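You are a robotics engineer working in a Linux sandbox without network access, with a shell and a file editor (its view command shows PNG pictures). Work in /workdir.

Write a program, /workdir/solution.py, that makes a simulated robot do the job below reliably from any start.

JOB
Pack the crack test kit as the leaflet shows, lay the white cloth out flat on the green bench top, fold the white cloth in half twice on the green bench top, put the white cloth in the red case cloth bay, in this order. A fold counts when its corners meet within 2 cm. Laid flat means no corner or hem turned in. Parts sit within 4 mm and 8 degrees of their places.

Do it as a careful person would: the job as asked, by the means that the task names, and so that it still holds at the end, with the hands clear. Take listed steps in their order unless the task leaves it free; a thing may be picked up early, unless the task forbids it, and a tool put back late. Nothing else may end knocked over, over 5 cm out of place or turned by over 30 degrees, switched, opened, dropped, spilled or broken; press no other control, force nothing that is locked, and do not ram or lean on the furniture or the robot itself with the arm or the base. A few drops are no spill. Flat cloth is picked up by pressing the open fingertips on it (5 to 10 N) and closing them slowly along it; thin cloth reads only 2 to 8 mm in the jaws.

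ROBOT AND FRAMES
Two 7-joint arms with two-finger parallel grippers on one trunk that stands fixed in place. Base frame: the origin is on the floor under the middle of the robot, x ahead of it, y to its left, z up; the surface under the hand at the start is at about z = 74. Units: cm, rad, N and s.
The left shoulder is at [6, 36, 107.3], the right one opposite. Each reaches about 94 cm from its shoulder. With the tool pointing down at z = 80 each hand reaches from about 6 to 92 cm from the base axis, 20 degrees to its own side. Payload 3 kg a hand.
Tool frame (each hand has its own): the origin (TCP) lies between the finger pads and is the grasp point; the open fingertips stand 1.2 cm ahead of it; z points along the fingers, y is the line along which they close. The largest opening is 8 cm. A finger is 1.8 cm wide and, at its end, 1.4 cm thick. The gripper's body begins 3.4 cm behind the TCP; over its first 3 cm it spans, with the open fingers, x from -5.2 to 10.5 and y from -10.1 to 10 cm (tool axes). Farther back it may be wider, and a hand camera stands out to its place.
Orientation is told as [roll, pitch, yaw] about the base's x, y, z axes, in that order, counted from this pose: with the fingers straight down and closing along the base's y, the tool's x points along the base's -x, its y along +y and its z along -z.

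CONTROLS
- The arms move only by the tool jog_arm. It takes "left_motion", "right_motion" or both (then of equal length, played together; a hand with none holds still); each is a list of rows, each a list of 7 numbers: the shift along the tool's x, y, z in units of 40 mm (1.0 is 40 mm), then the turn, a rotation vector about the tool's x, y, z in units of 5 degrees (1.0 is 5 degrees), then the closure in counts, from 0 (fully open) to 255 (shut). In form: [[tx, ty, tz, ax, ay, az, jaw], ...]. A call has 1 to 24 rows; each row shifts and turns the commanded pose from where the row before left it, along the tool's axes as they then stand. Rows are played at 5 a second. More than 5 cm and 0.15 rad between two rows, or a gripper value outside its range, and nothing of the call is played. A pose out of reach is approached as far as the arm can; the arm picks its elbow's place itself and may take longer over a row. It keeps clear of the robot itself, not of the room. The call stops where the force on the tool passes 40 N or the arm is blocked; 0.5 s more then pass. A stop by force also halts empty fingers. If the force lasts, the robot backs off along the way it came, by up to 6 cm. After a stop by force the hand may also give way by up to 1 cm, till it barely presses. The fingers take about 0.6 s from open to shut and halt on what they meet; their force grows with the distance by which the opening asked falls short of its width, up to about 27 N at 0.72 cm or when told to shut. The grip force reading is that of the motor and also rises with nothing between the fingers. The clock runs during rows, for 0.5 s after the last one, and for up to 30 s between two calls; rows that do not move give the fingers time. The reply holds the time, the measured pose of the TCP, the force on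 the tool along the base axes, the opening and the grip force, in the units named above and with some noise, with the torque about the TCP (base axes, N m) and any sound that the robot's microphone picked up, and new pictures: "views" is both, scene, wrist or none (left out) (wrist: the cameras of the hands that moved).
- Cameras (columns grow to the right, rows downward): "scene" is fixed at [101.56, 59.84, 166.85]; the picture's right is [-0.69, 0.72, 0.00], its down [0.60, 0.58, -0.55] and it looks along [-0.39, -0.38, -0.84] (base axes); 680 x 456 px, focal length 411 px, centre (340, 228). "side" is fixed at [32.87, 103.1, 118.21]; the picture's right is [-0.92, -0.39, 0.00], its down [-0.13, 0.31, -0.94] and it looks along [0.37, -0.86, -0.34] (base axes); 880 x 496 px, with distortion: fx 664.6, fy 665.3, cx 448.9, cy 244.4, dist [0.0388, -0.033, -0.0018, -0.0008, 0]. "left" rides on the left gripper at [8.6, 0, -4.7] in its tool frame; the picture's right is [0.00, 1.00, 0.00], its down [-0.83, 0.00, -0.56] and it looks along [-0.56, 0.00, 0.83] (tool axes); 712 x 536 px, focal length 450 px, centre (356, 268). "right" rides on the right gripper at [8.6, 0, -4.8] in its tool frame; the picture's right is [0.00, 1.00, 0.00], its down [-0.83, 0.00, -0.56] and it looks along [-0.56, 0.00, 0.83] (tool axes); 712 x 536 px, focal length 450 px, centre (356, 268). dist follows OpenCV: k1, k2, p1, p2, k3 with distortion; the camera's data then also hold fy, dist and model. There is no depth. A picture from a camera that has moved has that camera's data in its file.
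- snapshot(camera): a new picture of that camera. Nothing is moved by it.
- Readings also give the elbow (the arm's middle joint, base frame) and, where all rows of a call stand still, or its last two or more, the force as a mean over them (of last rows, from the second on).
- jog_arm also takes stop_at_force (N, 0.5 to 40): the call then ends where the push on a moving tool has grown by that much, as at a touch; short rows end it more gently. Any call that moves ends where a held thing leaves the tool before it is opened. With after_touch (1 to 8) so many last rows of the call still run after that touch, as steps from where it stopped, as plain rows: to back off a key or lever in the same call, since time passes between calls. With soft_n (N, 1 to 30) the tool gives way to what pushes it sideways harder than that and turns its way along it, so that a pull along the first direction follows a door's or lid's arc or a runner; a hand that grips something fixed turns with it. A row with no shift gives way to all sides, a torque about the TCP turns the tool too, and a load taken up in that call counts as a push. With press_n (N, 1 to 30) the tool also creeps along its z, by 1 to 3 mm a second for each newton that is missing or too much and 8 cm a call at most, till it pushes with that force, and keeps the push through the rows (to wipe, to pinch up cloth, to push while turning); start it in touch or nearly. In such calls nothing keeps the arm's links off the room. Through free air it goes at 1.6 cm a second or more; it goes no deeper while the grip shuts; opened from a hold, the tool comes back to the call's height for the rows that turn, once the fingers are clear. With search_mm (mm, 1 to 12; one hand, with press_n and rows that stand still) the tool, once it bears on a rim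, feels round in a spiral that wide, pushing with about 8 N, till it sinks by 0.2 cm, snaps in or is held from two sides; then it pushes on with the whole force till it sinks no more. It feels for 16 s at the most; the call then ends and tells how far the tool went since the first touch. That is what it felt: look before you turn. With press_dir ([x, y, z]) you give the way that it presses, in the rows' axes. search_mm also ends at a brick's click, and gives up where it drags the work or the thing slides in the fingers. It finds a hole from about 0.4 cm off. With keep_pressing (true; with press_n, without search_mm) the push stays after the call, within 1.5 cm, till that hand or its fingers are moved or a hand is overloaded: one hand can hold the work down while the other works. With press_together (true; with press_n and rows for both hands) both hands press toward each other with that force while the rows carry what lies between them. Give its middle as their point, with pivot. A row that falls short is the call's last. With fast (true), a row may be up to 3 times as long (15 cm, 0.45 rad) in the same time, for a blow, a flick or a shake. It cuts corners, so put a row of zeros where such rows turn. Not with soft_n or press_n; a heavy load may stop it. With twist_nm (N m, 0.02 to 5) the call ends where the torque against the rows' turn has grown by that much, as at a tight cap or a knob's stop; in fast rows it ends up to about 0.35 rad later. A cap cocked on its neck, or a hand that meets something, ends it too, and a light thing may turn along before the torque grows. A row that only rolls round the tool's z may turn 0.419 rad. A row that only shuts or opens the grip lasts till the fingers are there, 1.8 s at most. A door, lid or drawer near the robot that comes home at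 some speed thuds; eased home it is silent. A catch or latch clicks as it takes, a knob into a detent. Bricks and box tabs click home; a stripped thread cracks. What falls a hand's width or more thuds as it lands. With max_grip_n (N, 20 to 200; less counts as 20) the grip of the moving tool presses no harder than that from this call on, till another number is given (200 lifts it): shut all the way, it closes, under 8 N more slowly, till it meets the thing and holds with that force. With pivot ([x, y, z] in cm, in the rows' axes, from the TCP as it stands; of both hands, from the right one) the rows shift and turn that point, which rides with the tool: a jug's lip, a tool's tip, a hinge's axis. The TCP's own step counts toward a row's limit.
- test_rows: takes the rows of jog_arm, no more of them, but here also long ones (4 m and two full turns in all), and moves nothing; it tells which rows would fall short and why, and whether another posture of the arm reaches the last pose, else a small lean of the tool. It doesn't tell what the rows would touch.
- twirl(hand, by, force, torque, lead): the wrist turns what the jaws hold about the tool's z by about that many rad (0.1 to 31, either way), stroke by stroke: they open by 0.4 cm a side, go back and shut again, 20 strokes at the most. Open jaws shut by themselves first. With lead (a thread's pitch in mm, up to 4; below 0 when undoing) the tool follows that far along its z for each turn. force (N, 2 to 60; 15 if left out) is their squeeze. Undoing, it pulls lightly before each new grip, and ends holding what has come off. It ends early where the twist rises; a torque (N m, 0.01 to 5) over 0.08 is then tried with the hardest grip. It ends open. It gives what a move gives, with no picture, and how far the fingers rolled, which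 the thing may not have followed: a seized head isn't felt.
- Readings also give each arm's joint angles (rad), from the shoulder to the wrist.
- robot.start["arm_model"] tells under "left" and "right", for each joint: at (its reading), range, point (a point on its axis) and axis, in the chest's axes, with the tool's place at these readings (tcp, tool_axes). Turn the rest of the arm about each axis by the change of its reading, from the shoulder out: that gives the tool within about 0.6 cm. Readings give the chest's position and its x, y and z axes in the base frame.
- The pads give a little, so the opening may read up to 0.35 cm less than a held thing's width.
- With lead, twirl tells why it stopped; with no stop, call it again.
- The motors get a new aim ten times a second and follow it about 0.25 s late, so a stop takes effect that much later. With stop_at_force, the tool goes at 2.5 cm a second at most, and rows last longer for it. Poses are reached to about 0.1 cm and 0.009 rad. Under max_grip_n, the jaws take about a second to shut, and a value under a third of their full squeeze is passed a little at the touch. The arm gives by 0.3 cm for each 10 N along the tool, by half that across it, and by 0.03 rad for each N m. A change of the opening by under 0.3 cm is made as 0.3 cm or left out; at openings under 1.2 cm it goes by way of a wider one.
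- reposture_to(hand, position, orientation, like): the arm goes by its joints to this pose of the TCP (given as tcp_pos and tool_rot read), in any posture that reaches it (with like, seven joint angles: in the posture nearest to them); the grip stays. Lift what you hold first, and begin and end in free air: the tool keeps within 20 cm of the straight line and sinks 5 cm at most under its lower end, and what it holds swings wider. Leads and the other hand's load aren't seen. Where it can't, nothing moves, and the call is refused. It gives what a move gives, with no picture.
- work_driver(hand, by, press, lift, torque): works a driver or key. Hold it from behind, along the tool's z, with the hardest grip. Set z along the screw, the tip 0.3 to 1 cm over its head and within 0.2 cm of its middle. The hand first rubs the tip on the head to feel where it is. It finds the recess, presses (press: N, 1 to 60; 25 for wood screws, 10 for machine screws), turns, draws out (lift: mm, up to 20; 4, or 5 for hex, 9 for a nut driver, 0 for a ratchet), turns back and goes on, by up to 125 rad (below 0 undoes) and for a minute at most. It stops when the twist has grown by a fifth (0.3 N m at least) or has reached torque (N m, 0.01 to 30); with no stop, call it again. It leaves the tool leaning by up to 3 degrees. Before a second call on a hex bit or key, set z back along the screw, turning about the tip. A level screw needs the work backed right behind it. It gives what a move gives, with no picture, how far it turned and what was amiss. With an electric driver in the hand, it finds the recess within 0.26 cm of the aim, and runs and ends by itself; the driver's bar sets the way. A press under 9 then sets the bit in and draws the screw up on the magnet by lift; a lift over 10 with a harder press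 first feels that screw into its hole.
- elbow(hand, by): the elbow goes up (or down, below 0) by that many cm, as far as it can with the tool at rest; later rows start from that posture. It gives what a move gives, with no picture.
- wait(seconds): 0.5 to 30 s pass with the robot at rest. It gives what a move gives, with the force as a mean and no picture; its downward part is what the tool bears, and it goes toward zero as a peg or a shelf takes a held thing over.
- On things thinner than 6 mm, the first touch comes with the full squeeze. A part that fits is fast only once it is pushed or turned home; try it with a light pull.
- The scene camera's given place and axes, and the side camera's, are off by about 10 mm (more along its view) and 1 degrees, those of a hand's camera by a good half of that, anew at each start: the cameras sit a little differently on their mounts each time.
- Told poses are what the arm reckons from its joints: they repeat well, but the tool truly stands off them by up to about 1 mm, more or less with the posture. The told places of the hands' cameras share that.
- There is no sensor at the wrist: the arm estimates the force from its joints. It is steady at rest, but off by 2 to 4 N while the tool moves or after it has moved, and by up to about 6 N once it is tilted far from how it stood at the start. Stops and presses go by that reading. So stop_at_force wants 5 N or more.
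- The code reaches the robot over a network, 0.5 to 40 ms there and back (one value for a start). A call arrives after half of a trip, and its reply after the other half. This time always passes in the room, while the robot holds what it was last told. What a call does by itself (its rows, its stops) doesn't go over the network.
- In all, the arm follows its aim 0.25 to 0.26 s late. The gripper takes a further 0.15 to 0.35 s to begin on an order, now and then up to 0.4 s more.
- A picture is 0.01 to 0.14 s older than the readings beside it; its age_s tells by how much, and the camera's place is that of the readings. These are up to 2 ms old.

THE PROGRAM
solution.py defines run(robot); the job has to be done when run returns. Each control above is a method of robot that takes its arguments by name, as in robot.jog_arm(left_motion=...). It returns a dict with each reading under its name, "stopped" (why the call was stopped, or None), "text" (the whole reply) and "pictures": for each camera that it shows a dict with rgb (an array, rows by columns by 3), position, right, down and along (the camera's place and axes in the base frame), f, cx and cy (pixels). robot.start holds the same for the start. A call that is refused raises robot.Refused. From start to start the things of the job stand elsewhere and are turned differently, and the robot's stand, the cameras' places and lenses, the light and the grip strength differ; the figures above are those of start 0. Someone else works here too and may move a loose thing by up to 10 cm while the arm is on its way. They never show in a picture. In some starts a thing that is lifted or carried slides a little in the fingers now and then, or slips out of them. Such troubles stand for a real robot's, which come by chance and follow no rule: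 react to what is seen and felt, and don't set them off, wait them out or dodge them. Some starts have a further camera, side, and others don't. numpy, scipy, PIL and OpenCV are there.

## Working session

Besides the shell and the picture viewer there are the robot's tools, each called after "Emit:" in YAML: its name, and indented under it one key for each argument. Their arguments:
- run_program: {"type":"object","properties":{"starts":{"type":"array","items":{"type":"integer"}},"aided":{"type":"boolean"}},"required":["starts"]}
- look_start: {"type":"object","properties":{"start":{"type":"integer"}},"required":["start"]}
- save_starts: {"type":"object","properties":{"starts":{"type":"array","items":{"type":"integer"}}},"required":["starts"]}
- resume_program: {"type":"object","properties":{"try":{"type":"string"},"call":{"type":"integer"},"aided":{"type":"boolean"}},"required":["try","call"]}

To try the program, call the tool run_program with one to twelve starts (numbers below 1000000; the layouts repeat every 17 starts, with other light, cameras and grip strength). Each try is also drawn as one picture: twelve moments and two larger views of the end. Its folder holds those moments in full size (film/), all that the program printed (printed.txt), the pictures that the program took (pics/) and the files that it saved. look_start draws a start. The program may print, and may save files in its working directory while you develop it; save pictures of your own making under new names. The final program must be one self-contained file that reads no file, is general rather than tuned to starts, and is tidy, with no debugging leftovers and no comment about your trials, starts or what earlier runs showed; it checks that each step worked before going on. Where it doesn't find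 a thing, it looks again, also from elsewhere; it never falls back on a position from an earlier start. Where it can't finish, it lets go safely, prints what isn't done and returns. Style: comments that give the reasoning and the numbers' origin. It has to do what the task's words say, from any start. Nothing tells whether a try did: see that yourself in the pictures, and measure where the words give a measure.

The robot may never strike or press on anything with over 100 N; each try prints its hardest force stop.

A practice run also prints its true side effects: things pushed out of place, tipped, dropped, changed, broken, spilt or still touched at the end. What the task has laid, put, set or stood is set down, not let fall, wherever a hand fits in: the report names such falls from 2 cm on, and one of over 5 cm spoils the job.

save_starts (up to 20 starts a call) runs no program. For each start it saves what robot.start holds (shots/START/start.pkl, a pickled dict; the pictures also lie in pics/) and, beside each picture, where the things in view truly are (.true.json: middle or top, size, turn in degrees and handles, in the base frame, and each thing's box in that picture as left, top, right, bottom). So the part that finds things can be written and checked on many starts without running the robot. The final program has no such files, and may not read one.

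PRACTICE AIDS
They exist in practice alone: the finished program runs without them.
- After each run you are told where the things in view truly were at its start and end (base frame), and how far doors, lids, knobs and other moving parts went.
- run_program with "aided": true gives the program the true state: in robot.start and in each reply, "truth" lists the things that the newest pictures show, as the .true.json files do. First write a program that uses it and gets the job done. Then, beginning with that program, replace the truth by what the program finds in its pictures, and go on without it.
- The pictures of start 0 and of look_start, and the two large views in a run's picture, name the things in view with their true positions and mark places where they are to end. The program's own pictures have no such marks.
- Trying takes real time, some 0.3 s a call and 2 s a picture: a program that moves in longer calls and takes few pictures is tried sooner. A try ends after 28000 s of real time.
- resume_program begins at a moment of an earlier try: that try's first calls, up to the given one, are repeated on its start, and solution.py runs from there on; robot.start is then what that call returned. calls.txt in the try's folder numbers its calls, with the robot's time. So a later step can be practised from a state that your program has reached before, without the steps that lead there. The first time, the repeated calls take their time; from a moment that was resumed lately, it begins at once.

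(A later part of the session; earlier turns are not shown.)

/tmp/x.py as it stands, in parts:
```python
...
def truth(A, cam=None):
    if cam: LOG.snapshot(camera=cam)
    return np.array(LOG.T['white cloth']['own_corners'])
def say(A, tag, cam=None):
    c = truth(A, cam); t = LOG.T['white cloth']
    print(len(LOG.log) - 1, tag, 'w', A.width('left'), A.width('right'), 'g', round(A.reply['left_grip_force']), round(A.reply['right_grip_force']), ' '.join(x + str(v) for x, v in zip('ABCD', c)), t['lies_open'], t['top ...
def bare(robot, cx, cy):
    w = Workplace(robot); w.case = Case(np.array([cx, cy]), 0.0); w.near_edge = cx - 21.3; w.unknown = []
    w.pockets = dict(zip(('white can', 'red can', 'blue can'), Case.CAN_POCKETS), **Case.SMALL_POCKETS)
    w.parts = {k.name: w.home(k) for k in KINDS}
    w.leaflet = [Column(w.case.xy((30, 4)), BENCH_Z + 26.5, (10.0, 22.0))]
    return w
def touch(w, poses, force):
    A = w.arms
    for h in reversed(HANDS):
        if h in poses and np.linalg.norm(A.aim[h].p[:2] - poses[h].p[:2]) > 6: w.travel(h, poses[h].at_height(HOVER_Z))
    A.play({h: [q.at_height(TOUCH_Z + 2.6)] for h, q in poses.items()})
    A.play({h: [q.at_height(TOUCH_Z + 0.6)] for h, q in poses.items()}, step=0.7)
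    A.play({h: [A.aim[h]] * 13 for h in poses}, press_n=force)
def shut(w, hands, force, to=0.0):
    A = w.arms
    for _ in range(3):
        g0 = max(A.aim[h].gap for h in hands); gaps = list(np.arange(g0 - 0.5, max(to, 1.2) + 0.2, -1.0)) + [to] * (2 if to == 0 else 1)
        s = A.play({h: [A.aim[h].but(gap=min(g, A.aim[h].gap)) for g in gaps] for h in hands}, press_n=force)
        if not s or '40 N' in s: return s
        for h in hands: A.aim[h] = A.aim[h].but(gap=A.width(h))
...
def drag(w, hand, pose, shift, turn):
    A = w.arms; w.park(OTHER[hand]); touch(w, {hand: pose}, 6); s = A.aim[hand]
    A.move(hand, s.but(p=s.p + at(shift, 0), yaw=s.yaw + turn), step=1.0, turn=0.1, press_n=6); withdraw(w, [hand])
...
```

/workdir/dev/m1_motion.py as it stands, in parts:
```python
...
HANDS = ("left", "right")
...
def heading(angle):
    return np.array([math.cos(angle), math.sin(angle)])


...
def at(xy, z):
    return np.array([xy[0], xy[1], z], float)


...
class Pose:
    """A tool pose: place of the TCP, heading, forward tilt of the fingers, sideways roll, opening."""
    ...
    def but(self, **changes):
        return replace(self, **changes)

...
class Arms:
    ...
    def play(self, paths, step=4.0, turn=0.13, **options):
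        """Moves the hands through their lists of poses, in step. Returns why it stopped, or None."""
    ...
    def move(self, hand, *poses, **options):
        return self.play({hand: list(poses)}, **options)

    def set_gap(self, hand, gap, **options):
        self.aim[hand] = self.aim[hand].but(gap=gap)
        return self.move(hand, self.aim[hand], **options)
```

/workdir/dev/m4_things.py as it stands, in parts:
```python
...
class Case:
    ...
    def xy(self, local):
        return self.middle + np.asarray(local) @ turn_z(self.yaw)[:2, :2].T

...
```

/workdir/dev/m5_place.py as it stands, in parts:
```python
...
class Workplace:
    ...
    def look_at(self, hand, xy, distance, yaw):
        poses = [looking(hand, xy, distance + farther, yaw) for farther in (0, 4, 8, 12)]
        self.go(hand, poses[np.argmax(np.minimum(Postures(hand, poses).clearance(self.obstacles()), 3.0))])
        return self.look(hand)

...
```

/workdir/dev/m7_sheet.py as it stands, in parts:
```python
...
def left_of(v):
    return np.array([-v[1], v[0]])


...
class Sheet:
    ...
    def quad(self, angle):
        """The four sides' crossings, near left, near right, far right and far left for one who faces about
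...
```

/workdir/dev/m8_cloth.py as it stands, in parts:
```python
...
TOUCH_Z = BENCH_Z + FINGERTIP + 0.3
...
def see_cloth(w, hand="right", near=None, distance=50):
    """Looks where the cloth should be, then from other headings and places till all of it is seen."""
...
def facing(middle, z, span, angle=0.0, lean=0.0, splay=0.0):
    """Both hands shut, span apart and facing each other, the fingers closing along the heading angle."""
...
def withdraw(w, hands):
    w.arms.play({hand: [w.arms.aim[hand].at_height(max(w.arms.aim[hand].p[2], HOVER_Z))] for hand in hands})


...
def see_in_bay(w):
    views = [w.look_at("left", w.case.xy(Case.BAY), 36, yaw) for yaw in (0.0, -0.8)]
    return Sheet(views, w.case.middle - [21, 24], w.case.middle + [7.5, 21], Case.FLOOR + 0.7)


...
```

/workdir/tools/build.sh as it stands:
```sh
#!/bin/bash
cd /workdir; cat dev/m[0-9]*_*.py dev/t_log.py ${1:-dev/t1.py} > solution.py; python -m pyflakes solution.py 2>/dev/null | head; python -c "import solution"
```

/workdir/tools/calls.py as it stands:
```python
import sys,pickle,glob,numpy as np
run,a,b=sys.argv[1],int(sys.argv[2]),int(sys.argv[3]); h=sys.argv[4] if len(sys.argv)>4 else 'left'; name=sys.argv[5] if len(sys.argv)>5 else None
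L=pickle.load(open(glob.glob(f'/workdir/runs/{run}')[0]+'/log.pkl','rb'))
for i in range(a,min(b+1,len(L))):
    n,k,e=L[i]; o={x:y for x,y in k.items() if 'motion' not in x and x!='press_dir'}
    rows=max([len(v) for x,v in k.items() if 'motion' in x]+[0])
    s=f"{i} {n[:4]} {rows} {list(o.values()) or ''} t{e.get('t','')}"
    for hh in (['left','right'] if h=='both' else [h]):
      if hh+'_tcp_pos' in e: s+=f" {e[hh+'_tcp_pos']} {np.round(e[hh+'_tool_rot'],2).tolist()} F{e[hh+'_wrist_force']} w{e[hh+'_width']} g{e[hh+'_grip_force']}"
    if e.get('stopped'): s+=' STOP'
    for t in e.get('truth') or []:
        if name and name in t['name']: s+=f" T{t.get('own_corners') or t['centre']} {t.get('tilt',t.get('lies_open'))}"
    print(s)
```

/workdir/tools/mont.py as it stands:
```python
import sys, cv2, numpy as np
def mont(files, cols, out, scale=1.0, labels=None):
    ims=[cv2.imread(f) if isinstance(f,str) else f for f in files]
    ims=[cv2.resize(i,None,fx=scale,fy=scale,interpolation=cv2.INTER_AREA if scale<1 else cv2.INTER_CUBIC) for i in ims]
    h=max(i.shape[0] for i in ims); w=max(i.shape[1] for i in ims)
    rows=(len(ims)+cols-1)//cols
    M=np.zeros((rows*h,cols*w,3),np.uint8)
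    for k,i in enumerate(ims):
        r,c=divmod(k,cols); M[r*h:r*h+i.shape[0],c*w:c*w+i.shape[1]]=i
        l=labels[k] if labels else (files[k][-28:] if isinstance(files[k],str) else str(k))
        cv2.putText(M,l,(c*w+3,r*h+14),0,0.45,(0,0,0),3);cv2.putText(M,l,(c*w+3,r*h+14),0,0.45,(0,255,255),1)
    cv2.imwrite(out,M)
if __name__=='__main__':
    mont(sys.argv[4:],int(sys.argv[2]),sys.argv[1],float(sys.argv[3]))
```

Emit:
resume_program:
  try: "032_start2"
  call: 134
  aided: true

```text
start 2: the program ran to its end; ended at 303 s after 33 calls; force stops 0; side effects: none; picture: runs/049_start2/film.png
truly, at the start (base frame, cm): blue cleaner can middle [62.7, -0.9, 81.5], turned 39.0 degrees; red dye can middle [53.6, 5.8, 81.5], turned -50.0 degrees; white developer can middle [44.2, 0.7, 81.5], turned -156.0 degrees; inspection torch middle [71.4, 9.2, 79.6], turned 99.0 degrees; stand magnifier middle [55.2, -7.4, 76.3], turned -77.0 degrees; brass block brush middle [42.8, -10.8, 76.0], turned -20.0 degrees; white cloth middle [60.1, -25.0, 74.6], its own corners [[48.9, -22.8, 74.2], [40.4, -38.3, 74.1], [73.2, -30.1, 74.1], [80.2, -10.2, 74.1]], 54% lying open; green bench top top [65.5, 0.0, 74.0], turned -90.0 degrees; red case cloth bay top [50.9, 33.8, 74.4], turned -90.0 degrees; red case middle [55.5, 30.0, 76.4], turned -90.0 degrees; test kit leaflet middle [86.1, 32.7, 87.3], turned -89.0 degrees
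truly, at the end (base frame, cm): blue cleaner can middle [67.4, 40.4, 81.9], turned 62.0 degrees; red dye can middle [67.4, 30.9, 81.9], turned -28.0 degrees; white developer can middle [67.4, 21.4, 81.9], turned -134.0 degrees; inspection torch middle [59.6, 18.5, 80.0], turned 122.0 degrees; stand magnifier middle [53.3, 18.7, 76.7], turned -54.0 degrees; brass block brush middle [44.7, 18.7, 76.4], turned -90.0 degrees; white cloth middle [50.6, -10.7, 74.6], its own corners [[43.1, -19.9, 74.2], [49.3, -19.0, 75.1], [48.7, -19.1, 74.8], [42.4, -19.6, 74.1]], 24% lying open; green bench top top [65.5, 0.0, 74.0], turned -90.0 degrees; red case cloth bay top [50.9, 33.9, 74.4], turned -90.0 degrees
11 aligned w 8.0 8.0 g 0 0 A[ 40.5 -19.2  74.3] B[ 77.4 -19.6  74.3] C[ 77.3 -19.9  74.1] D[ 39.9 -18.8  74.1] 0.51 75.6 
17 shut (2.9, 3.6) w 0.42 0.67 g 3 12 A[ 41.7 -18.9  74.3] B[ 76.1 -19.5  74.2] C[ 76.  -19.8  74.1] D[ 41.1 -18.5  74.1] 0.47 76.1 
20 up w 0.34 0.67 g 2 11 A[ 42.3 -19.   74.3] B[ 75.8 -19.5  76.5] C[ 75.3 -19.7  76.2] D[ 41.7 -18.6  74.1] 0.46 79.1 
25 over w 0.42 0.68 g 4 12 A[ 43.1 -20.   74.7] B[ 47.  -18.9  74.8] C[ 46.8 -19.1  74.6] D[ 42.5 -19.7  74.1] 0.24 76.8 
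28 open w 8.0 8.0 g 0 0 A[ 43.1 -19.9  74.2] B[ 49.9 -18.8  74.8] C[ 48.1 -19.2  74.8] D[ 42.4 -19.6  74.1] 0.24 77.2 
33 done w 8.0 8.0 g 0 0 A[ 43.1 -19.9  74.2] B[ 49.3 -19.   75.1] C[ 48.7 -19.1  74.8] D[ 42.4 -19.6  74.1] 0.24 77.2
```

```bash
cd /workdir && ls runs/049_start2/pics | tail -12; python3 tools/mont.py view/a.png 3 0.7 $(ls runs/049_start2/pics/*.png | tail -8); python3 tools/calls.py 049_start2 14 28 both
```

```text
191_side.json
191_side.png
192_right.json
192_right.png
194_left.json
194_left.png
195_right.json
195_right.png
199_right.json
199_right.png
200_right.json
200_right.png
14 jog_ 3  t271.3 [74.81, -2.88, 78.13] [0.04, -0.03, -1.59] F[0.1, -0.9, 1.4] w3.5 g0.0 [74.59, -18.02, 78.21] [-0.0, 0.0, 1.55] F[0.1, 0.6, 0.4] w3.59 g0.1
15 jog_ 3  t272.4 [74.77, -2.94, 76.09] [0.04, -0.03, -1.59] F[-0.9, -0.7, 1.1] w3.5 g0.0 [74.58, -18.01, 76.25] [-0.0, 0.0, 1.55] F[0.1, -1.6, -0.6] w3.59 g0.0
16 jog_ 13 [10] t275.5 [74.87, -2.93, 75.5] [0.04, -0.03, -1.59] F[-1.2, 0.4, 9.7] w3.5 g0.1 [74.67, -17.98, 75.51] [-0.0, 0.0, 1.55] F[-0.6, -1.4, 9.4] w3.59 g0.2
17 jog_ 4 [10] t282.2 [74.99, -2.98, 75.45] [0.04, -0.03, -1.59] F[-1.8, 0.5, 10.0] w0.42 g3.3 [74.68, -17.94, 75.53] [-0.01, 0.0, 1.55] F[-1.4, -2.4, 10.0] w0.67 g11.5
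18 jog_ 4  t283.5 [74.84, -2.86, 78.9] [0.04, -0.03, -1.59] F[-0.1, -0.8, 0.3] w0.34 g2.1 [74.53, -17.97, 78.94] [-0.0, 0.0, 1.55] F[0.3, -0.7, -0.5] w0.67 g11.2
19 snap 0 ['left'] t
20 snap 0 ['right'] t
21 jog_ 24  t289.4 [51.18, -2.49, 85.8] [-0.0, 0.0, -1.59] F[-1.2, -0.2, 1.6] w0.34 g2.6 [50.89, -17.53, 85.78] [-0.0, 0.0, 1.55] F[-0.6, 0.0, 0.1] w0.67 g10.8
22 jog_ 10  t291.9 [45.42, -2.36, 76.07] [-0.0, 0.0, -1.59] F[0.4, -1.5, 3.4] w0.42 g3.5 [45.23, -17.38, 76.11] [-0.0, -0.0, 1.55] F[0.9, 0.2, 6.7] w0.68 g11.8
23 snap 0 ['left'] t
24 snap 0 ['side'] t
25 snap 0 ['right'] t
26 jog_ 2  t294.7 [45.43, -2.33, 76.03] [-0.0, 0.0, -1.59] F[0.2, -0.9, 1.5] w8.0 g0.0 [45.25, -17.34, 76.12] [-0.0, 0.0, 1.55] F[0.3, -0.2, 0.5] w8.0 g0.1
27 snap 0 ['left'] t
28 snap 0 ['right'] t
```

View /workdir/view/a.png

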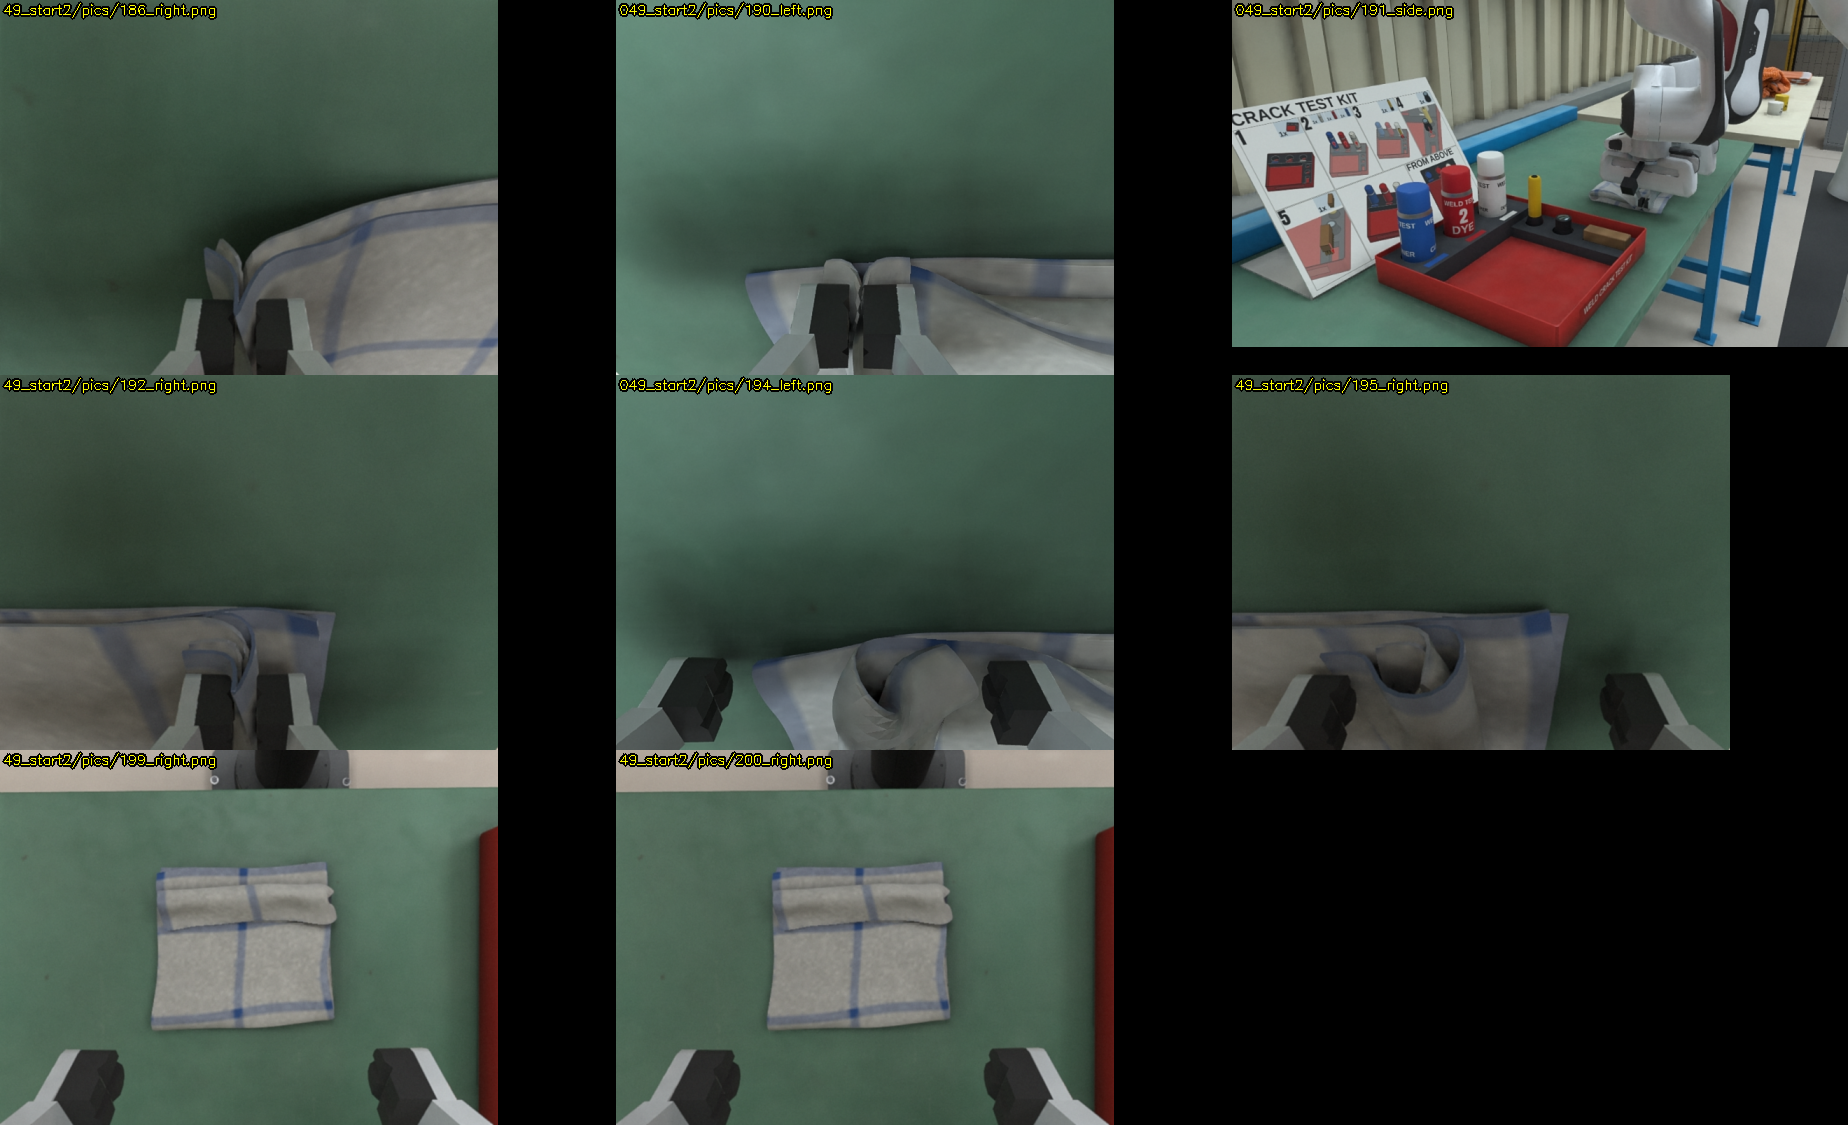

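```bash
cd /workdir
tail -28 runs/049_start2/calls.txt | cut -c1-90
```

```text
140 254.3 s jog_arm
141 256.6 s jog_arm
142 257.9 s jog_arm
143 261.3 s jog_arm
144 261.3 s snapshot
145 261.4 s snapshot
146 264.8 s jog_arm
147 270.0 s jog_arm
148 271.3 s jog_arm
149 272.4 s jog_arm
150 275.5 s jog_arm
151 282.2 s jog_arm
152 283.5 s jog_arm
153 283.6 s snapshot
154 283.6 s snapshot
155 289.4 s jog_arm
156 291.9 s jog_arm
157 291.9 s snapshot
158 291.9 s snapshot
159 292.0 s snapshot
160 294.7 s jog_arm
161 294.7 s snapshot
162 294.8 s snapshot
163 295.9 s jog_arm
164 299.9 s jog_arm
165 303.2 s jog_arm
166 303.2 s snapshot
167 303.3 s snapshot
```

```bash
cd /workdir && cat > dev/x1.py <<'E'
@logged
def run(robot):
    w = bare(robot, 55.5, 30); A = w.arms
    for h in HANDS: A.aim[h] = A.aim[h].but(gap=0.0)
    c = truth(A, 'right'); y = (A.aim['left'].p[1] + A.aim['right'].p[1]) / 2; x0 = c[0, 0]
    def to(pts, step=1.3, gap=0.0, lean=0.0): A.play({h: [facing(np.array([x0 + x, y]), z, 15.1, 0, lean)[h].but(gap=gap) for x, z in pts] for h in HANDS}, step=step)
    to([(28, 83), (22, 86), (15, 85), (10, 81)]); c = say(A, 'top', 'right'); x0 = c[0, 0]
    to([(7, 78), (5.4, 76.6)]); say(A, 'land', 'right')
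    A.play({h: [A.aim[h].but(gap=2.6)] * 2 for h in HANDS}); say(A, 'open', 'right')
    for x in (3.4, 1.4, -0.6, -3):
        to([(x, 76.5)], 0.5, 2.6); robot.snapshot(camera='left'); say(A, 'wipe', 'right')
    withdraw(w, HANDS); w.look_at('right', np.array([x0 + 9, y]), 34, 0.0); say(A, 'done', 'right')
E
cat dev/x_util.py dev/x1.py > /tmp/x.py; bash tools/build.sh /tmp/x.py
```

```text
(no output)
```

Emit:
resume_program:
  try: "049_start2"
  call: 152
  aided: true

```text
start 2: the program ran to its end; ended at 307 s after 24 calls; force stops 0; side effects: none; picture: runs/050_start2/film.png
truly, at the start (base frame, cm): blue cleaner can middle [62.7, -0.9, 81.5], turned 39.0 degrees; red dye can middle [53.6, 5.8, 81.5], turned -50.0 degrees; white developer can middle [44.2, 0.7, 81.5], turned -156.0 degrees; inspection torch middle [71.4, 9.2, 79.6], turned 99.0 degrees; stand magnifier middle [55.2, -7.4, 76.3], turned -77.0 degrees; brass block brush middle [42.8, -10.8, 76.0], turned -20.0 degrees; white cloth middle [60.1, -25.0, 74.6], its own corners [[48.9, -22.8, 74.2], [40.4, -38.3, 74.1], [73.2, -30.1, 74.1], [80.2, -10.2, 74.1]], 54% lying open; green bench top top [65.5, 0.0, 74.0], turned -90.0 degrees; red case cloth bay top [50.9, 33.8, 74.4], turned -90.0 degrees; red case middle [55.5, 30.0, 76.4], turned -90.0 degrees; test kit leaflet middle [86.1, 32.7, 87.3], turned -89.0 degrees
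truly, at the end (base frame, cm): blue cleaner can middle [67.4, 40.4, 81.9], turned 62.0 degrees; red dye can middle [67.4, 30.9, 81.9], turned -28.0 degrees; white developer can middle [67.4, 21.4, 81.9], turned -134.0 degrees; inspection torch middle [59.6, 18.5, 80.0], turned 122.0 degrees; stand magnifier middle [53.3, 18.7, 76.7], turned -54.0 degrees; brass block brush middle [44.7, 18.7, 76.4], turned -90.0 degrees; white cloth middle [44.0, -10.7, 74.5], its own corners [[34.7, -19.1, 74.3], [41.9, -19.2, 76.8], [42.1, -19.3, 76.3], [34.1, -18.8, 74.1]], 26% lying open; green bench top top [65.5, 0.0, 74.0], turned -90.0 degrees; red case cloth bay top [50.9, 33.9, 74.4], turned -90.0 degrees
3 top w 0.34 0.67 g 3 11 A[ 42.3 -19.   74.3] B[ 53.6 -19.5  78.6] C[ 53.  -19.6  78.3] D[ 41.7 -18.6  74.1] 0.28 81.1 
5 land w 0.4 0.67 g 3 11 A[ 42.  -18.9  74.3] B[ 49.3 -19.6  74.7] C[ 49.1 -19.6  74.6] D[ 41.4 -18.5  74.1] 0.25 76.8 
7 open w 2.58 2.56 g 0 0 A[ 42.  -18.9  74.3] B[ 50.4 -19.5  75. ] C[ 50.2 -19.6  74.9] D[ 41.4 -18.5  74.1] 0.26 76.7 
10 wipe w 2.58 2.56 g 0 0 A[ 40.8 -19.1  74.3] B[ 48.4 -19.5  75. ] C[ 48.3 -19.6  74.7] D[ 40.2 -18.7  74.1] 0.26 76.7 
13 wipe w 2.58 2.56 g 0 0 A[ 39.  -19.1  74.3] B[ 46.5 -19.5  75. ] C[ 46.3 -19.6  74.7] D[ 38.4 -18.7  74.1] 0.25 76.7 
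16 wipe w 2.58 2.56 g 0 0 A[ 37.  -19.1  74.3] B[ 44.4 -19.4  75. ] C[ 44.3 -19.6  74.7] D[ 36.4 -18.8  74.1] 0.25 76.7 
19 wipe w 2.58 2.56 g 0 0 A[ 34.7 -19.1  74.3] B[ 42.  -19.5  75. ] C[ 41.9 -19.6  74.7] D[ 34.1 -18.8  74.1] 0.25 76.7 
24 done w 7.96 8.0 g 0 0 A[ 34.7 -19.1  74.3] B[ 41.9 -19.2  76.8] C[ 42.1 -19.3  76.3] D[ 34.1 -18.8  74.1] 0.26 76.8
```

```bash
cd /workdir; python3 tools/mont.py view/a.png 4 0.55 $(ls runs/050_start2/pics/*.png | tail -13 | head -12)
```

```text
(no output)
```

View /workdir/view/a.png

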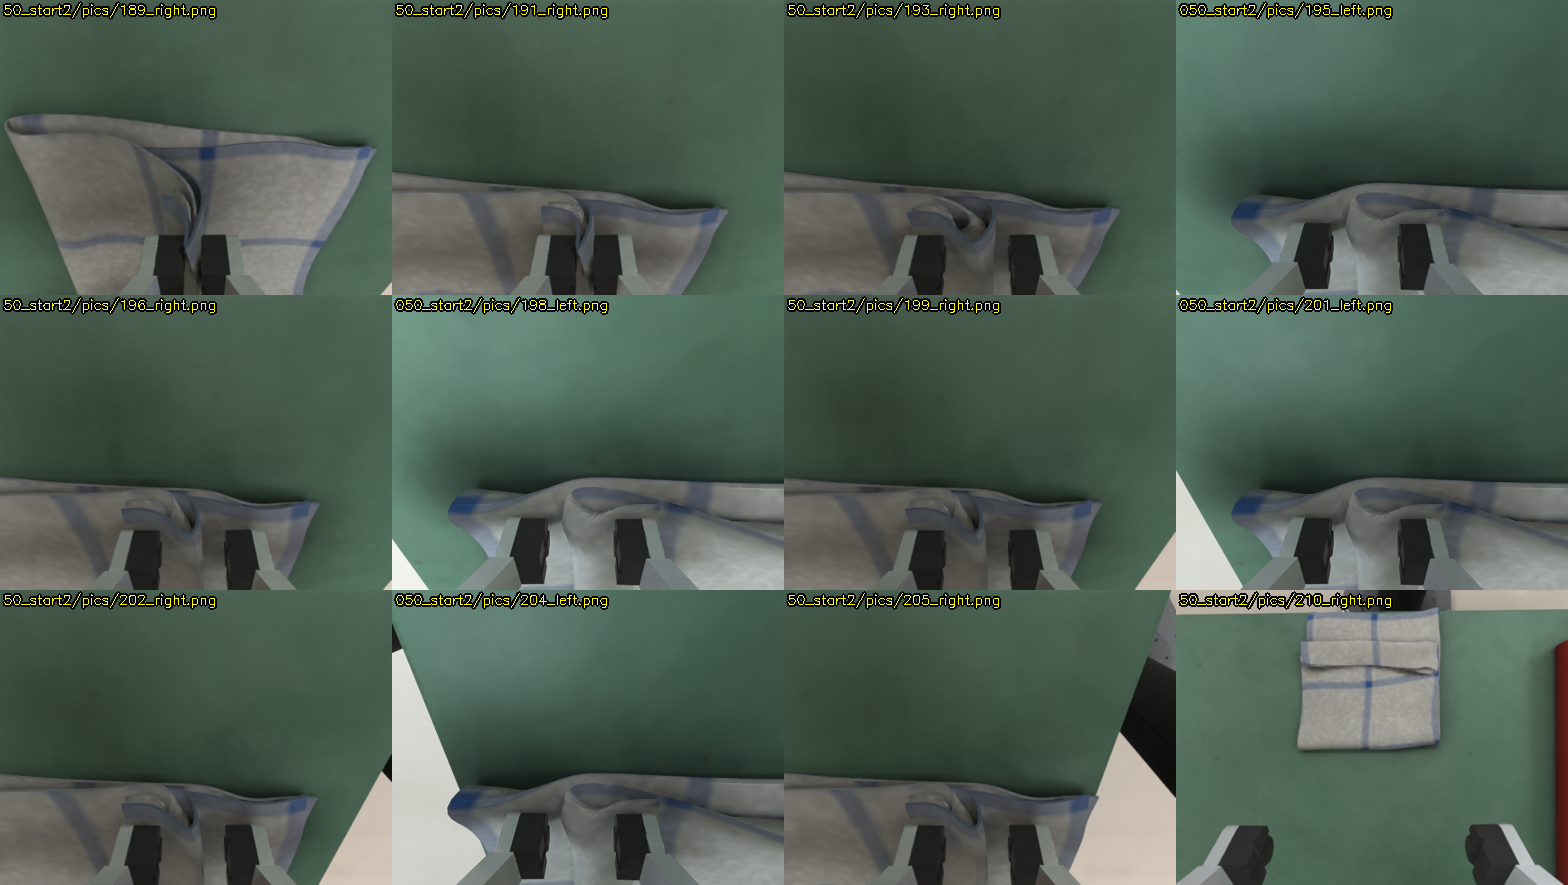

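```bash
cd /workdir
cat > dev/x1.py <<'E'
@logged
def run(robot):
    w = bare(robot, 55.5, 30); A = w.arms
    for h in HANDS: A.aim[h] = A.aim[h].but(gap=0.0)
    c = truth(A, 'right'); y = (A.aim['left'].p[1] + A.aim['right'].p[1]) / 2; x0 = c[0, 0]
    def to(pts, step=1.3, gap=0.0, lean=0.0): A.play({h: [facing(np.array([x0 + x, y]), z, 15.1, 0, lean, 0.1)[h].but(gap=gap) for x, z in pts] for h in HANDS}, step=step)
    to([(28, 83), (22, 86)]); to([(15, 85), (10, 81)], lean=.5); c = say(A, 'top', 'right'); x0 = c[0, 0]
    to([(7, 78.5), (4.6, 77.7)], lean=.5); robot.snapshot(camera='left'); say(A, 'land', 'right')
    A.play({h: [A.aim[h].but(gap=2.6)] * 2 for h in HANDS}); robot.snapshot(camera='left'); say(A, 'open', 'right')
    for x in (2.6, 0.6, -1.4, -4):
        to([(x, 77.5)], 0.5, 2.6, .5); robot.snapshot(camera='left'); say(A, 'wipe', 'right')
    withdraw(w, HANDS); w.look_at('right', np.array([x0 + 9, y]), 34, 0.0); say(A, 'done', 'right')
E
cat dev/x_util.py dev/x1.py > /tmp/x.py; bash tools/build.sh /tmp/x.py
```

```text
(no output)
```

Emit:
resume_program:
  try: "049_start2"
  call: 152
  aided: true

```text
start 2: the program ran to its end; ended at 308 s after 28 calls; force stops 0; side effects: none; picture: runs/051_start2/film.png
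truly, at the start (base frame, cm): blue cleaner can middle [62.7, -0.9, 81.5], turned 39.0 degrees; red dye can middle [53.6, 5.8, 81.5], turned -50.0 degrees; white developer can middle [44.2, 0.7, 81.5], turned -156.0 degrees; inspection torch middle [71.4, 9.2, 79.6], turned 99.0 degrees; stand magnifier middle [55.2, -7.4, 76.3], turned -77.0 degrees; brass block brush middle [42.8, -10.8, 76.0], turned -20.0 degrees; white cloth middle [60.1, -25.0, 74.6], its own corners [[48.9, -22.8, 74.2], [40.4, -38.3, 74.1], [73.2, -30.1, 74.1], [80.2, -10.2, 74.1]], 54% lying open; green bench top top [65.5, 0.0, 74.0], turned -90.0 degrees; red case cloth bay top [50.9, 33.8, 74.4], turned -90.0 degrees; red case middle [55.5, 30.0, 76.4], turned -90.0 degrees; test kit leaflet middle [86.1, 32.7, 87.3], turned -89.0 degrees
truly, at the end (base frame, cm): blue cleaner can middle [67.4, 40.4, 81.9], turned 62.0 degrees; red dye can middle [67.4, 30.9, 81.9], turned -28.0 degrees; white developer can middle [67.4, 21.4, 81.9], turned -134.0 degrees; inspection torch middle [59.6, 18.5, 80.0], turned 122.0 degrees; stand magnifier middle [53.3, 18.7, 76.7], turned -54.0 degrees; brass block brush middle [44.7, 18.7, 76.4], turned -90.0 degrees; white cloth middle [51.3, -10.9, 74.6], its own corners [[42.2, -19.0, 74.2], [42.1, -19.7, 74.2], [47.8, -19.2, 77.0], [41.6, -18.6, 74.1]], 26% lying open; green bench top top [65.5, 0.0, 74.0], turned -90.0 degrees; red case cloth bay top [50.9, 33.9, 74.4], turned -90.0 degrees
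4 top w 0.34 0.63 g 3 10 A[ 42.3 -19.   74.3] B[ 54.5 -19.3  79. ] C[ 54.1 -19.5  78.5] D[ 41.7 -18.6  74.1] 0.28 81.2 
7 land w 0.34 0.63 g 2 10 A[ 42.3 -19.   74.3] B[ 49.2 -19.3  76. ] C[ 48.8 -19.5  75.5] D[ 41.7 -18.6  74.1] 0.25 77.9 
10 open w 2.64 2.62 g 0 0 A[ 42.3 -19.   74.3] B[ 49.2 -18.8  77.5] C[ 49.6 -18.9  76.8] D[ 41.7 -18.6  74.1] 0.25 78.3 
13 wipe w 2.64 2.62 g 0 0 A[ 42.3 -19.   74.3] B[ 49.2 -18.8  77.5] C[ 49.6 -18.9  76.9] D[ 41.7 -18.6  74.1] 0.25 78.2 
16 wipe w 2.64 2.62 g 0 0 A[ 42.3 -19.   74.3] B[ 46.3 -19.1  77.8] C[ 47.5 -18.8  78. ] D[ 41.7 -18.6  74.1] 0.25 78.0 
19 wipe w 2.64 2.62 g 0 0 A[ 42.3 -19.   74.3] B[ 46.6 -19.1  77.9] C[ 48.1 -19.1  76.9] D[ 41.7 -18.6  74.1] 0.25 77.9 
22 wipe w 2.64 2.62 g 0 0 A[ 42.3 -19.   74.3] B[ 45.8 -19.   78.1] C[ 48.2 -19.1  76.9] D[ 41.7 -18.6  74.1] 0.25 78.1 
28 done w 8.0 8.0 g 0 0 A[ 42.2 -19.   74.2] B[ 42.1 -19.7  74.2] C[ 47.8 -19.2  77. ] D[ 41.6 -18.6  74.1] 0.26 78.3
```

```bash
cd /workdir; python3 tools/mont.py view/a.png 4 0.5 $(ls runs/051_start2/pics/*.png | tail -14 | head -13 | sed -n '1,8p;10p;13p')
```

```text
(no output)
```

View /workdir/view/a.png

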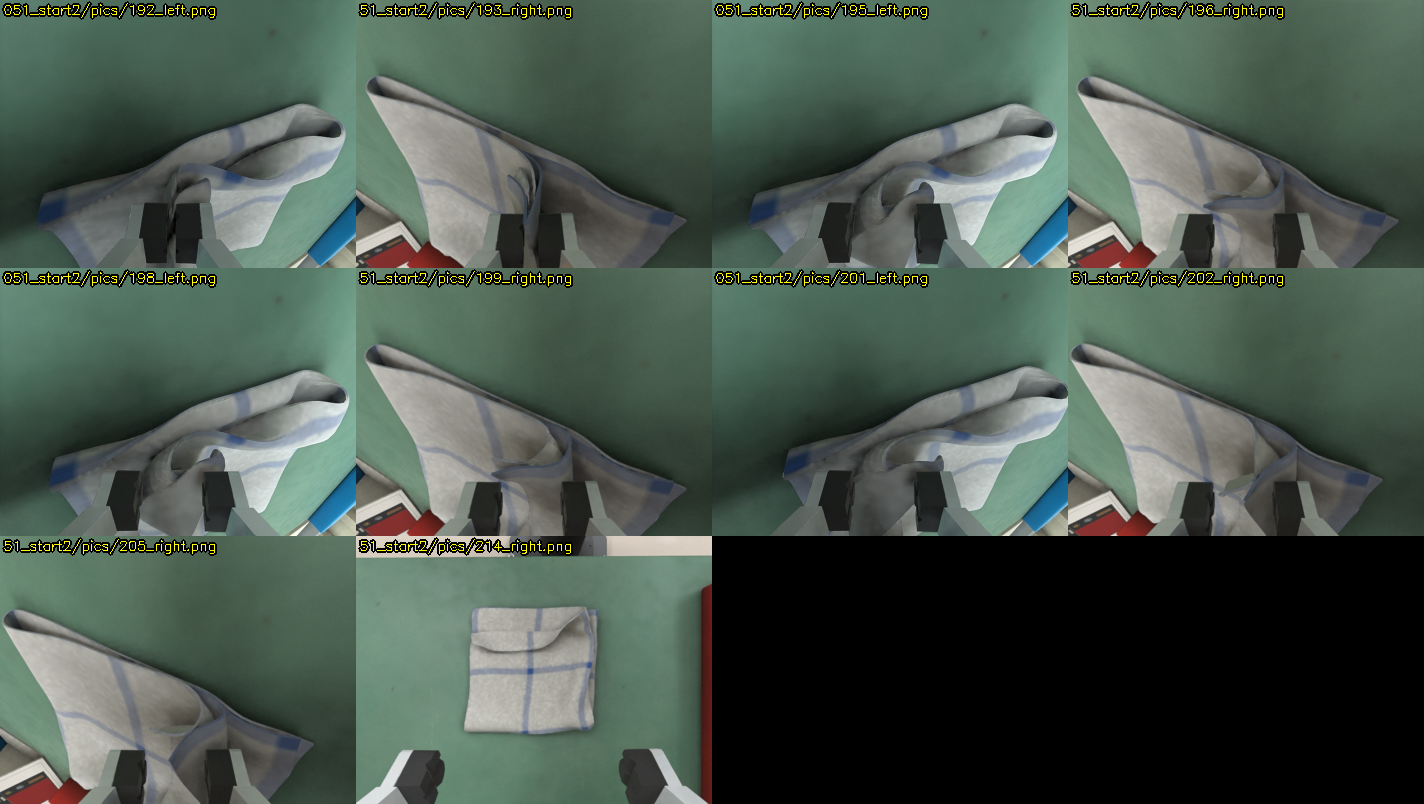

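```bash
cd /workdir
cat > dev/x1.py <<'E'
@logged
def run(robot):
    w = bare(robot, 55.5, 30); A = w.arms
    for h in HANDS: A.aim[h] = A.aim[h].but(gap=0.0)
    c = truth(A, 'right'); y = (A.aim['left'].p[1] + A.aim['right'].p[1]) / 2; x0 = c[0, 0]
    def to(pts, step=1.3, gap=0.0, lean=0.0, up=0): A.play({h: [facing(np.array([x0 + x, y]), z + up * (h == 'left'), 15.1, 0, lean, 0.1)[h].but(gap=gap) for x, z in pts] for h in HANDS}, step=step)
    to([(28, 83), (22, 86)], 2); to([(15, 85), (10, 81), (7, 78.5), (4.6, 77.7)], 2, lean=.5)
    A.play({h: [A.aim[h].but(gap=2.6)] * 2 for h in HANDS}); say(A, 'open', 'right')
    to([(5.0, 78)], 1, 8, .25); to([(5, 76.7)], 1, 8, 0, .8); robot.snapshot(camera='left'); say(A, 'down', 'right')
    for x in (1, -2, -6):
        to([(x, 76.7)], 0.7, 8, 0, .8); robot.snapshot(camera='left'); say(A, 'wipe', 'right')
    withdraw(w, HANDS); w.look_at('right', np.array([x0 + 9, y]), 34, 0.0); say(A, 'done', 'right')
E
cat dev/x_util.py dev/x1.py > /tmp/x.py; bash tools/build.sh /tmp/x.py
```

```text
(no output)
```

Emit:
resume_program:
  try: "049_start2"
  call: 152
  aided: true

```text
start 2: the program ran to its end; ended at 321 s after 25 calls; force stops 0; side effects: none; picture: runs/052_start2/film.png
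truly, at the start (base frame, cm): blue cleaner can middle [62.7, -0.9, 81.5], turned 39.0 degrees; red dye can middle [53.6, 5.8, 81.5], turned -50.0 degrees; white developer can middle [44.2, 0.7, 81.5], turned -156.0 degrees; inspection torch middle [71.4, 9.2, 79.6], turned 99.0 degrees; stand magnifier middle [55.2, -7.4, 76.3], turned -77.0 degrees; brass block brush middle [42.8, -10.8, 76.0], turned -20.0 degrees; white cloth middle [60.1, -25.0, 74.6], its own corners [[48.9, -22.8, 74.2], [40.4, -38.3, 74.1], [73.2, -30.1, 74.1], [80.2, -10.2, 74.1]], 54% lying open; green bench top top [65.5, 0.0, 74.0], turned -90.0 degrees; red case cloth bay top [50.9, 33.8, 74.4], turned -90.0 degrees; red case middle [55.5, 30.0, 76.4], turned -90.0 degrees; test kit leaflet middle [86.1, 32.7, 87.3], turned -89.0 degrees
truly, at the end (base frame, cm): blue cleaner can middle [67.4, 40.4, 81.9], turned 62.0 degrees; red dye can middle [67.4, 30.9, 81.9], turned -28.0 degrees; white developer can middle [67.4, 21.4, 81.9], turned -134.0 degrees; inspection torch middle [59.6, 18.5, 80.0], turned 122.0 degrees; stand magnifier middle [53.3, 18.7, 76.7], turned -54.0 degrees; brass block brush middle [44.7, 18.7, 76.4], turned -90.0 degrees; white cloth middle [50.7, -10.6, 74.5], its own corners [[42.2, -19.1, 74.2], [42.2, -19.9, 74.3], [43.0, -19.7, 75.7], [41.6, -18.8, 74.1]], 26% lying open; green bench top top [65.5, 0.0, 74.0], turned -90.0 degrees; red case cloth bay top [50.9, 33.9, 74.4], turned -90.0 degrees
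5 open w 2.64 2.62 g 0 0 A[ 42.3 -19.   74.3] B[ 49.8 -18.8  77.1] C[ 50.  -18.9  76.5] D[ 41.7 -18.6  74.1] 0.25 78.2 
9 down w 8.0 7.98 g 0 0 A[ 42.3 -19.2  74.3] B[ 43.9 -19.   77.6] C[ 47.9 -18.9  77. ] D[ 41.7 -18.8  74.1] 0.26 78.8 
12 wipe w 8.0 7.98 g 0 0 A[ 42.2 -19.1  74.2] B[ 42.2 -19.9  74.4] C[ 46.7 -18.7  77.8] D[ 41.6 -18.8  74.1] 0.26 78.2 
15 wipe w 8.0 7.98 g 0 0 A[ 42.2 -19.1  74.2] B[ 42.2 -19.9  74.3] C[ 43.  -19.7  75.7] D[ 41.6 -18.8  74.1] 0.26 77.2 
18 wipe w 8.0 7.98 g 0 0 A[ 42.2 -19.1  74.2] B[ 42.2 -19.9  74.3] C[ 43.  -19.7  75.7] D[ 41.6 -18.8  74.1] 0.26 77.2 
25 done w 8.0 7.98 g 0 0 A[ 42.2 -19.1  74.2] B[ 42.2 -19.9  74.3] C[ 43.  -19.7  75.7] D[ 41.6 -18.8  74.1] 0.26 77.2
```

```bash
cd /workdir; python3 tools/mont.py view/a.png 4 0.5 $(ls runs/052_start2/pics/*.png | tail -10 | head -9 | sed -n '1,7p;9p')
```

```text
(no output)
```

View /workdir/view/a.png

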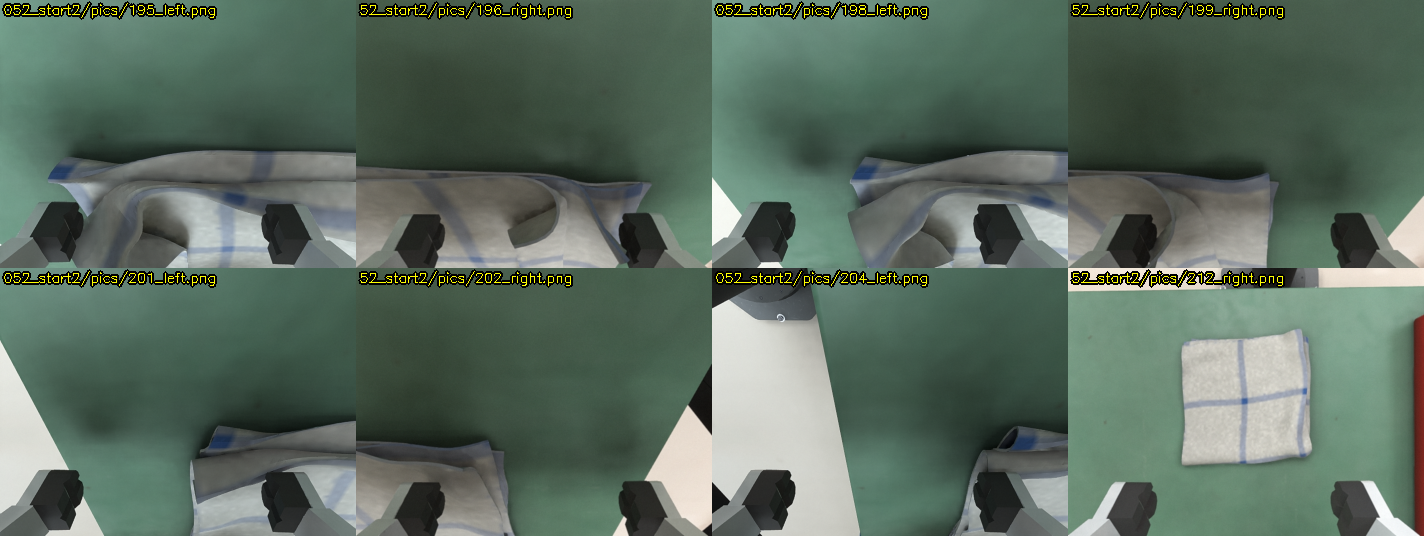

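```bash
cd /workdir && python3 - <<'E'
import cv2,numpy as np
a=cv2.imread('runs/052_start2/pics/212_right.png')[100:420,200:520]
b=cv2.imread('runs/052_start2/pics/202_right.png')[300:536,100:400]
import glob
f=sorted(glob.glob('runs/052_start2/film/*')); print(f[-4:])
c=cv2.imread('runs/052_start2/pics/205_right.png')[260:536,0:300]
r=lambda x:cv2.resize(x,(int(x.shape[1]*600/x.shape[0]),600),interpolation=cv2.INTER_CUBIC)
cv2.imwrite('view/a.png',np.hstack([r(a),r(b)]))
E
```

```text
['runs/052_start2/film/08_317s.png', 'runs/052_start2/film/09_317s.png', 'runs/052_start2/film/10_321s.png', 'runs/052_start2/film/11_321s.png']
```

View /workdir/view/a.png

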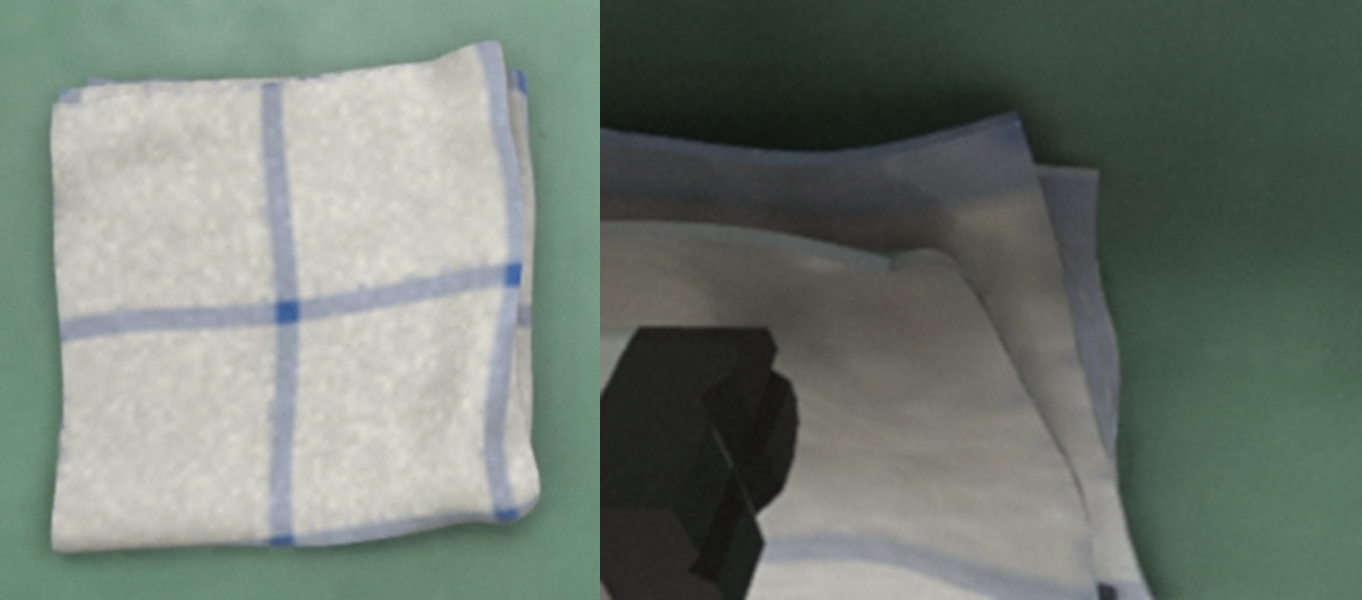

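```bash
cd /workdir
cat > dev/x1.py <<'E'
@logged
def run(robot):
    w = bare(robot, 55.5, 30); A = w.arms
    c = truth(A, 'right'); x0, y0 = c[0, :2]
    touch(w, {'right': Pose(at((x0 + 2.5, y0 + 1.5), TOUCH_Z + .3), math.pi / 2, gap=0.0)}, 5); say(A, 'pat', 'right')
    withdraw(w, ['right']); c = say(A, 'patted', 'right')
    mid = np.array([x0 + 9, y0 + 8.5]); before = w.case.xy((-7.5, -38))
    drag(w, 'left', Pose(at(mid, TOUCH_Z + .3), -math.pi / 2), before - mid, math.pi / 2)
    sh = see_cloth(w, 'left', before, 36); c = say(A, 'turned', 'left'); q, angle = sh.quad(math.pi / 2); print(q, angle)
    crease = (q[2] + q[3]) / 2 - 0.5 * left_of(heading(angle)); gap, inside = 4.2, 3.4
    P = {'left': Pose(at(crease + (gap / 2 - inside) * heading(angle), TOUCH_Z + .3), angle - math.pi / 2, gap=gap)}
    touch(w, P, 10); say(A, 'touch', 'left'); shut(w, ['left'], 10); say(A, 'shut', 'left')
    for x, y, z in [(-7.5, -28, 78), (-7.5, -20, 85), (-7.5, -9, 85), (-7.2, -2, 81.5), (-6, 5, 79), (-3.8, 11.6, 77.3)]:
        A.move('left', Pose(at(w.case.xy((x, y)), z), 0.0, gap=0.0), step=1.2); robot.snapshot(camera='side'); say(A, 'at %s' % y, 'left')
    A.set_gap('left', 2.6); withdraw(w, ['left']); see_in_bay(w); say(A, 'done')
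E
cat dev/x_util.py dev/x1.py > /tmp/x.py; bash tools/build.sh /tmp/x.py; tail -2 runs/052_start2/calls.txt
```

```text
176 320.6 s snapshot
177 320.7 s snapshot
```

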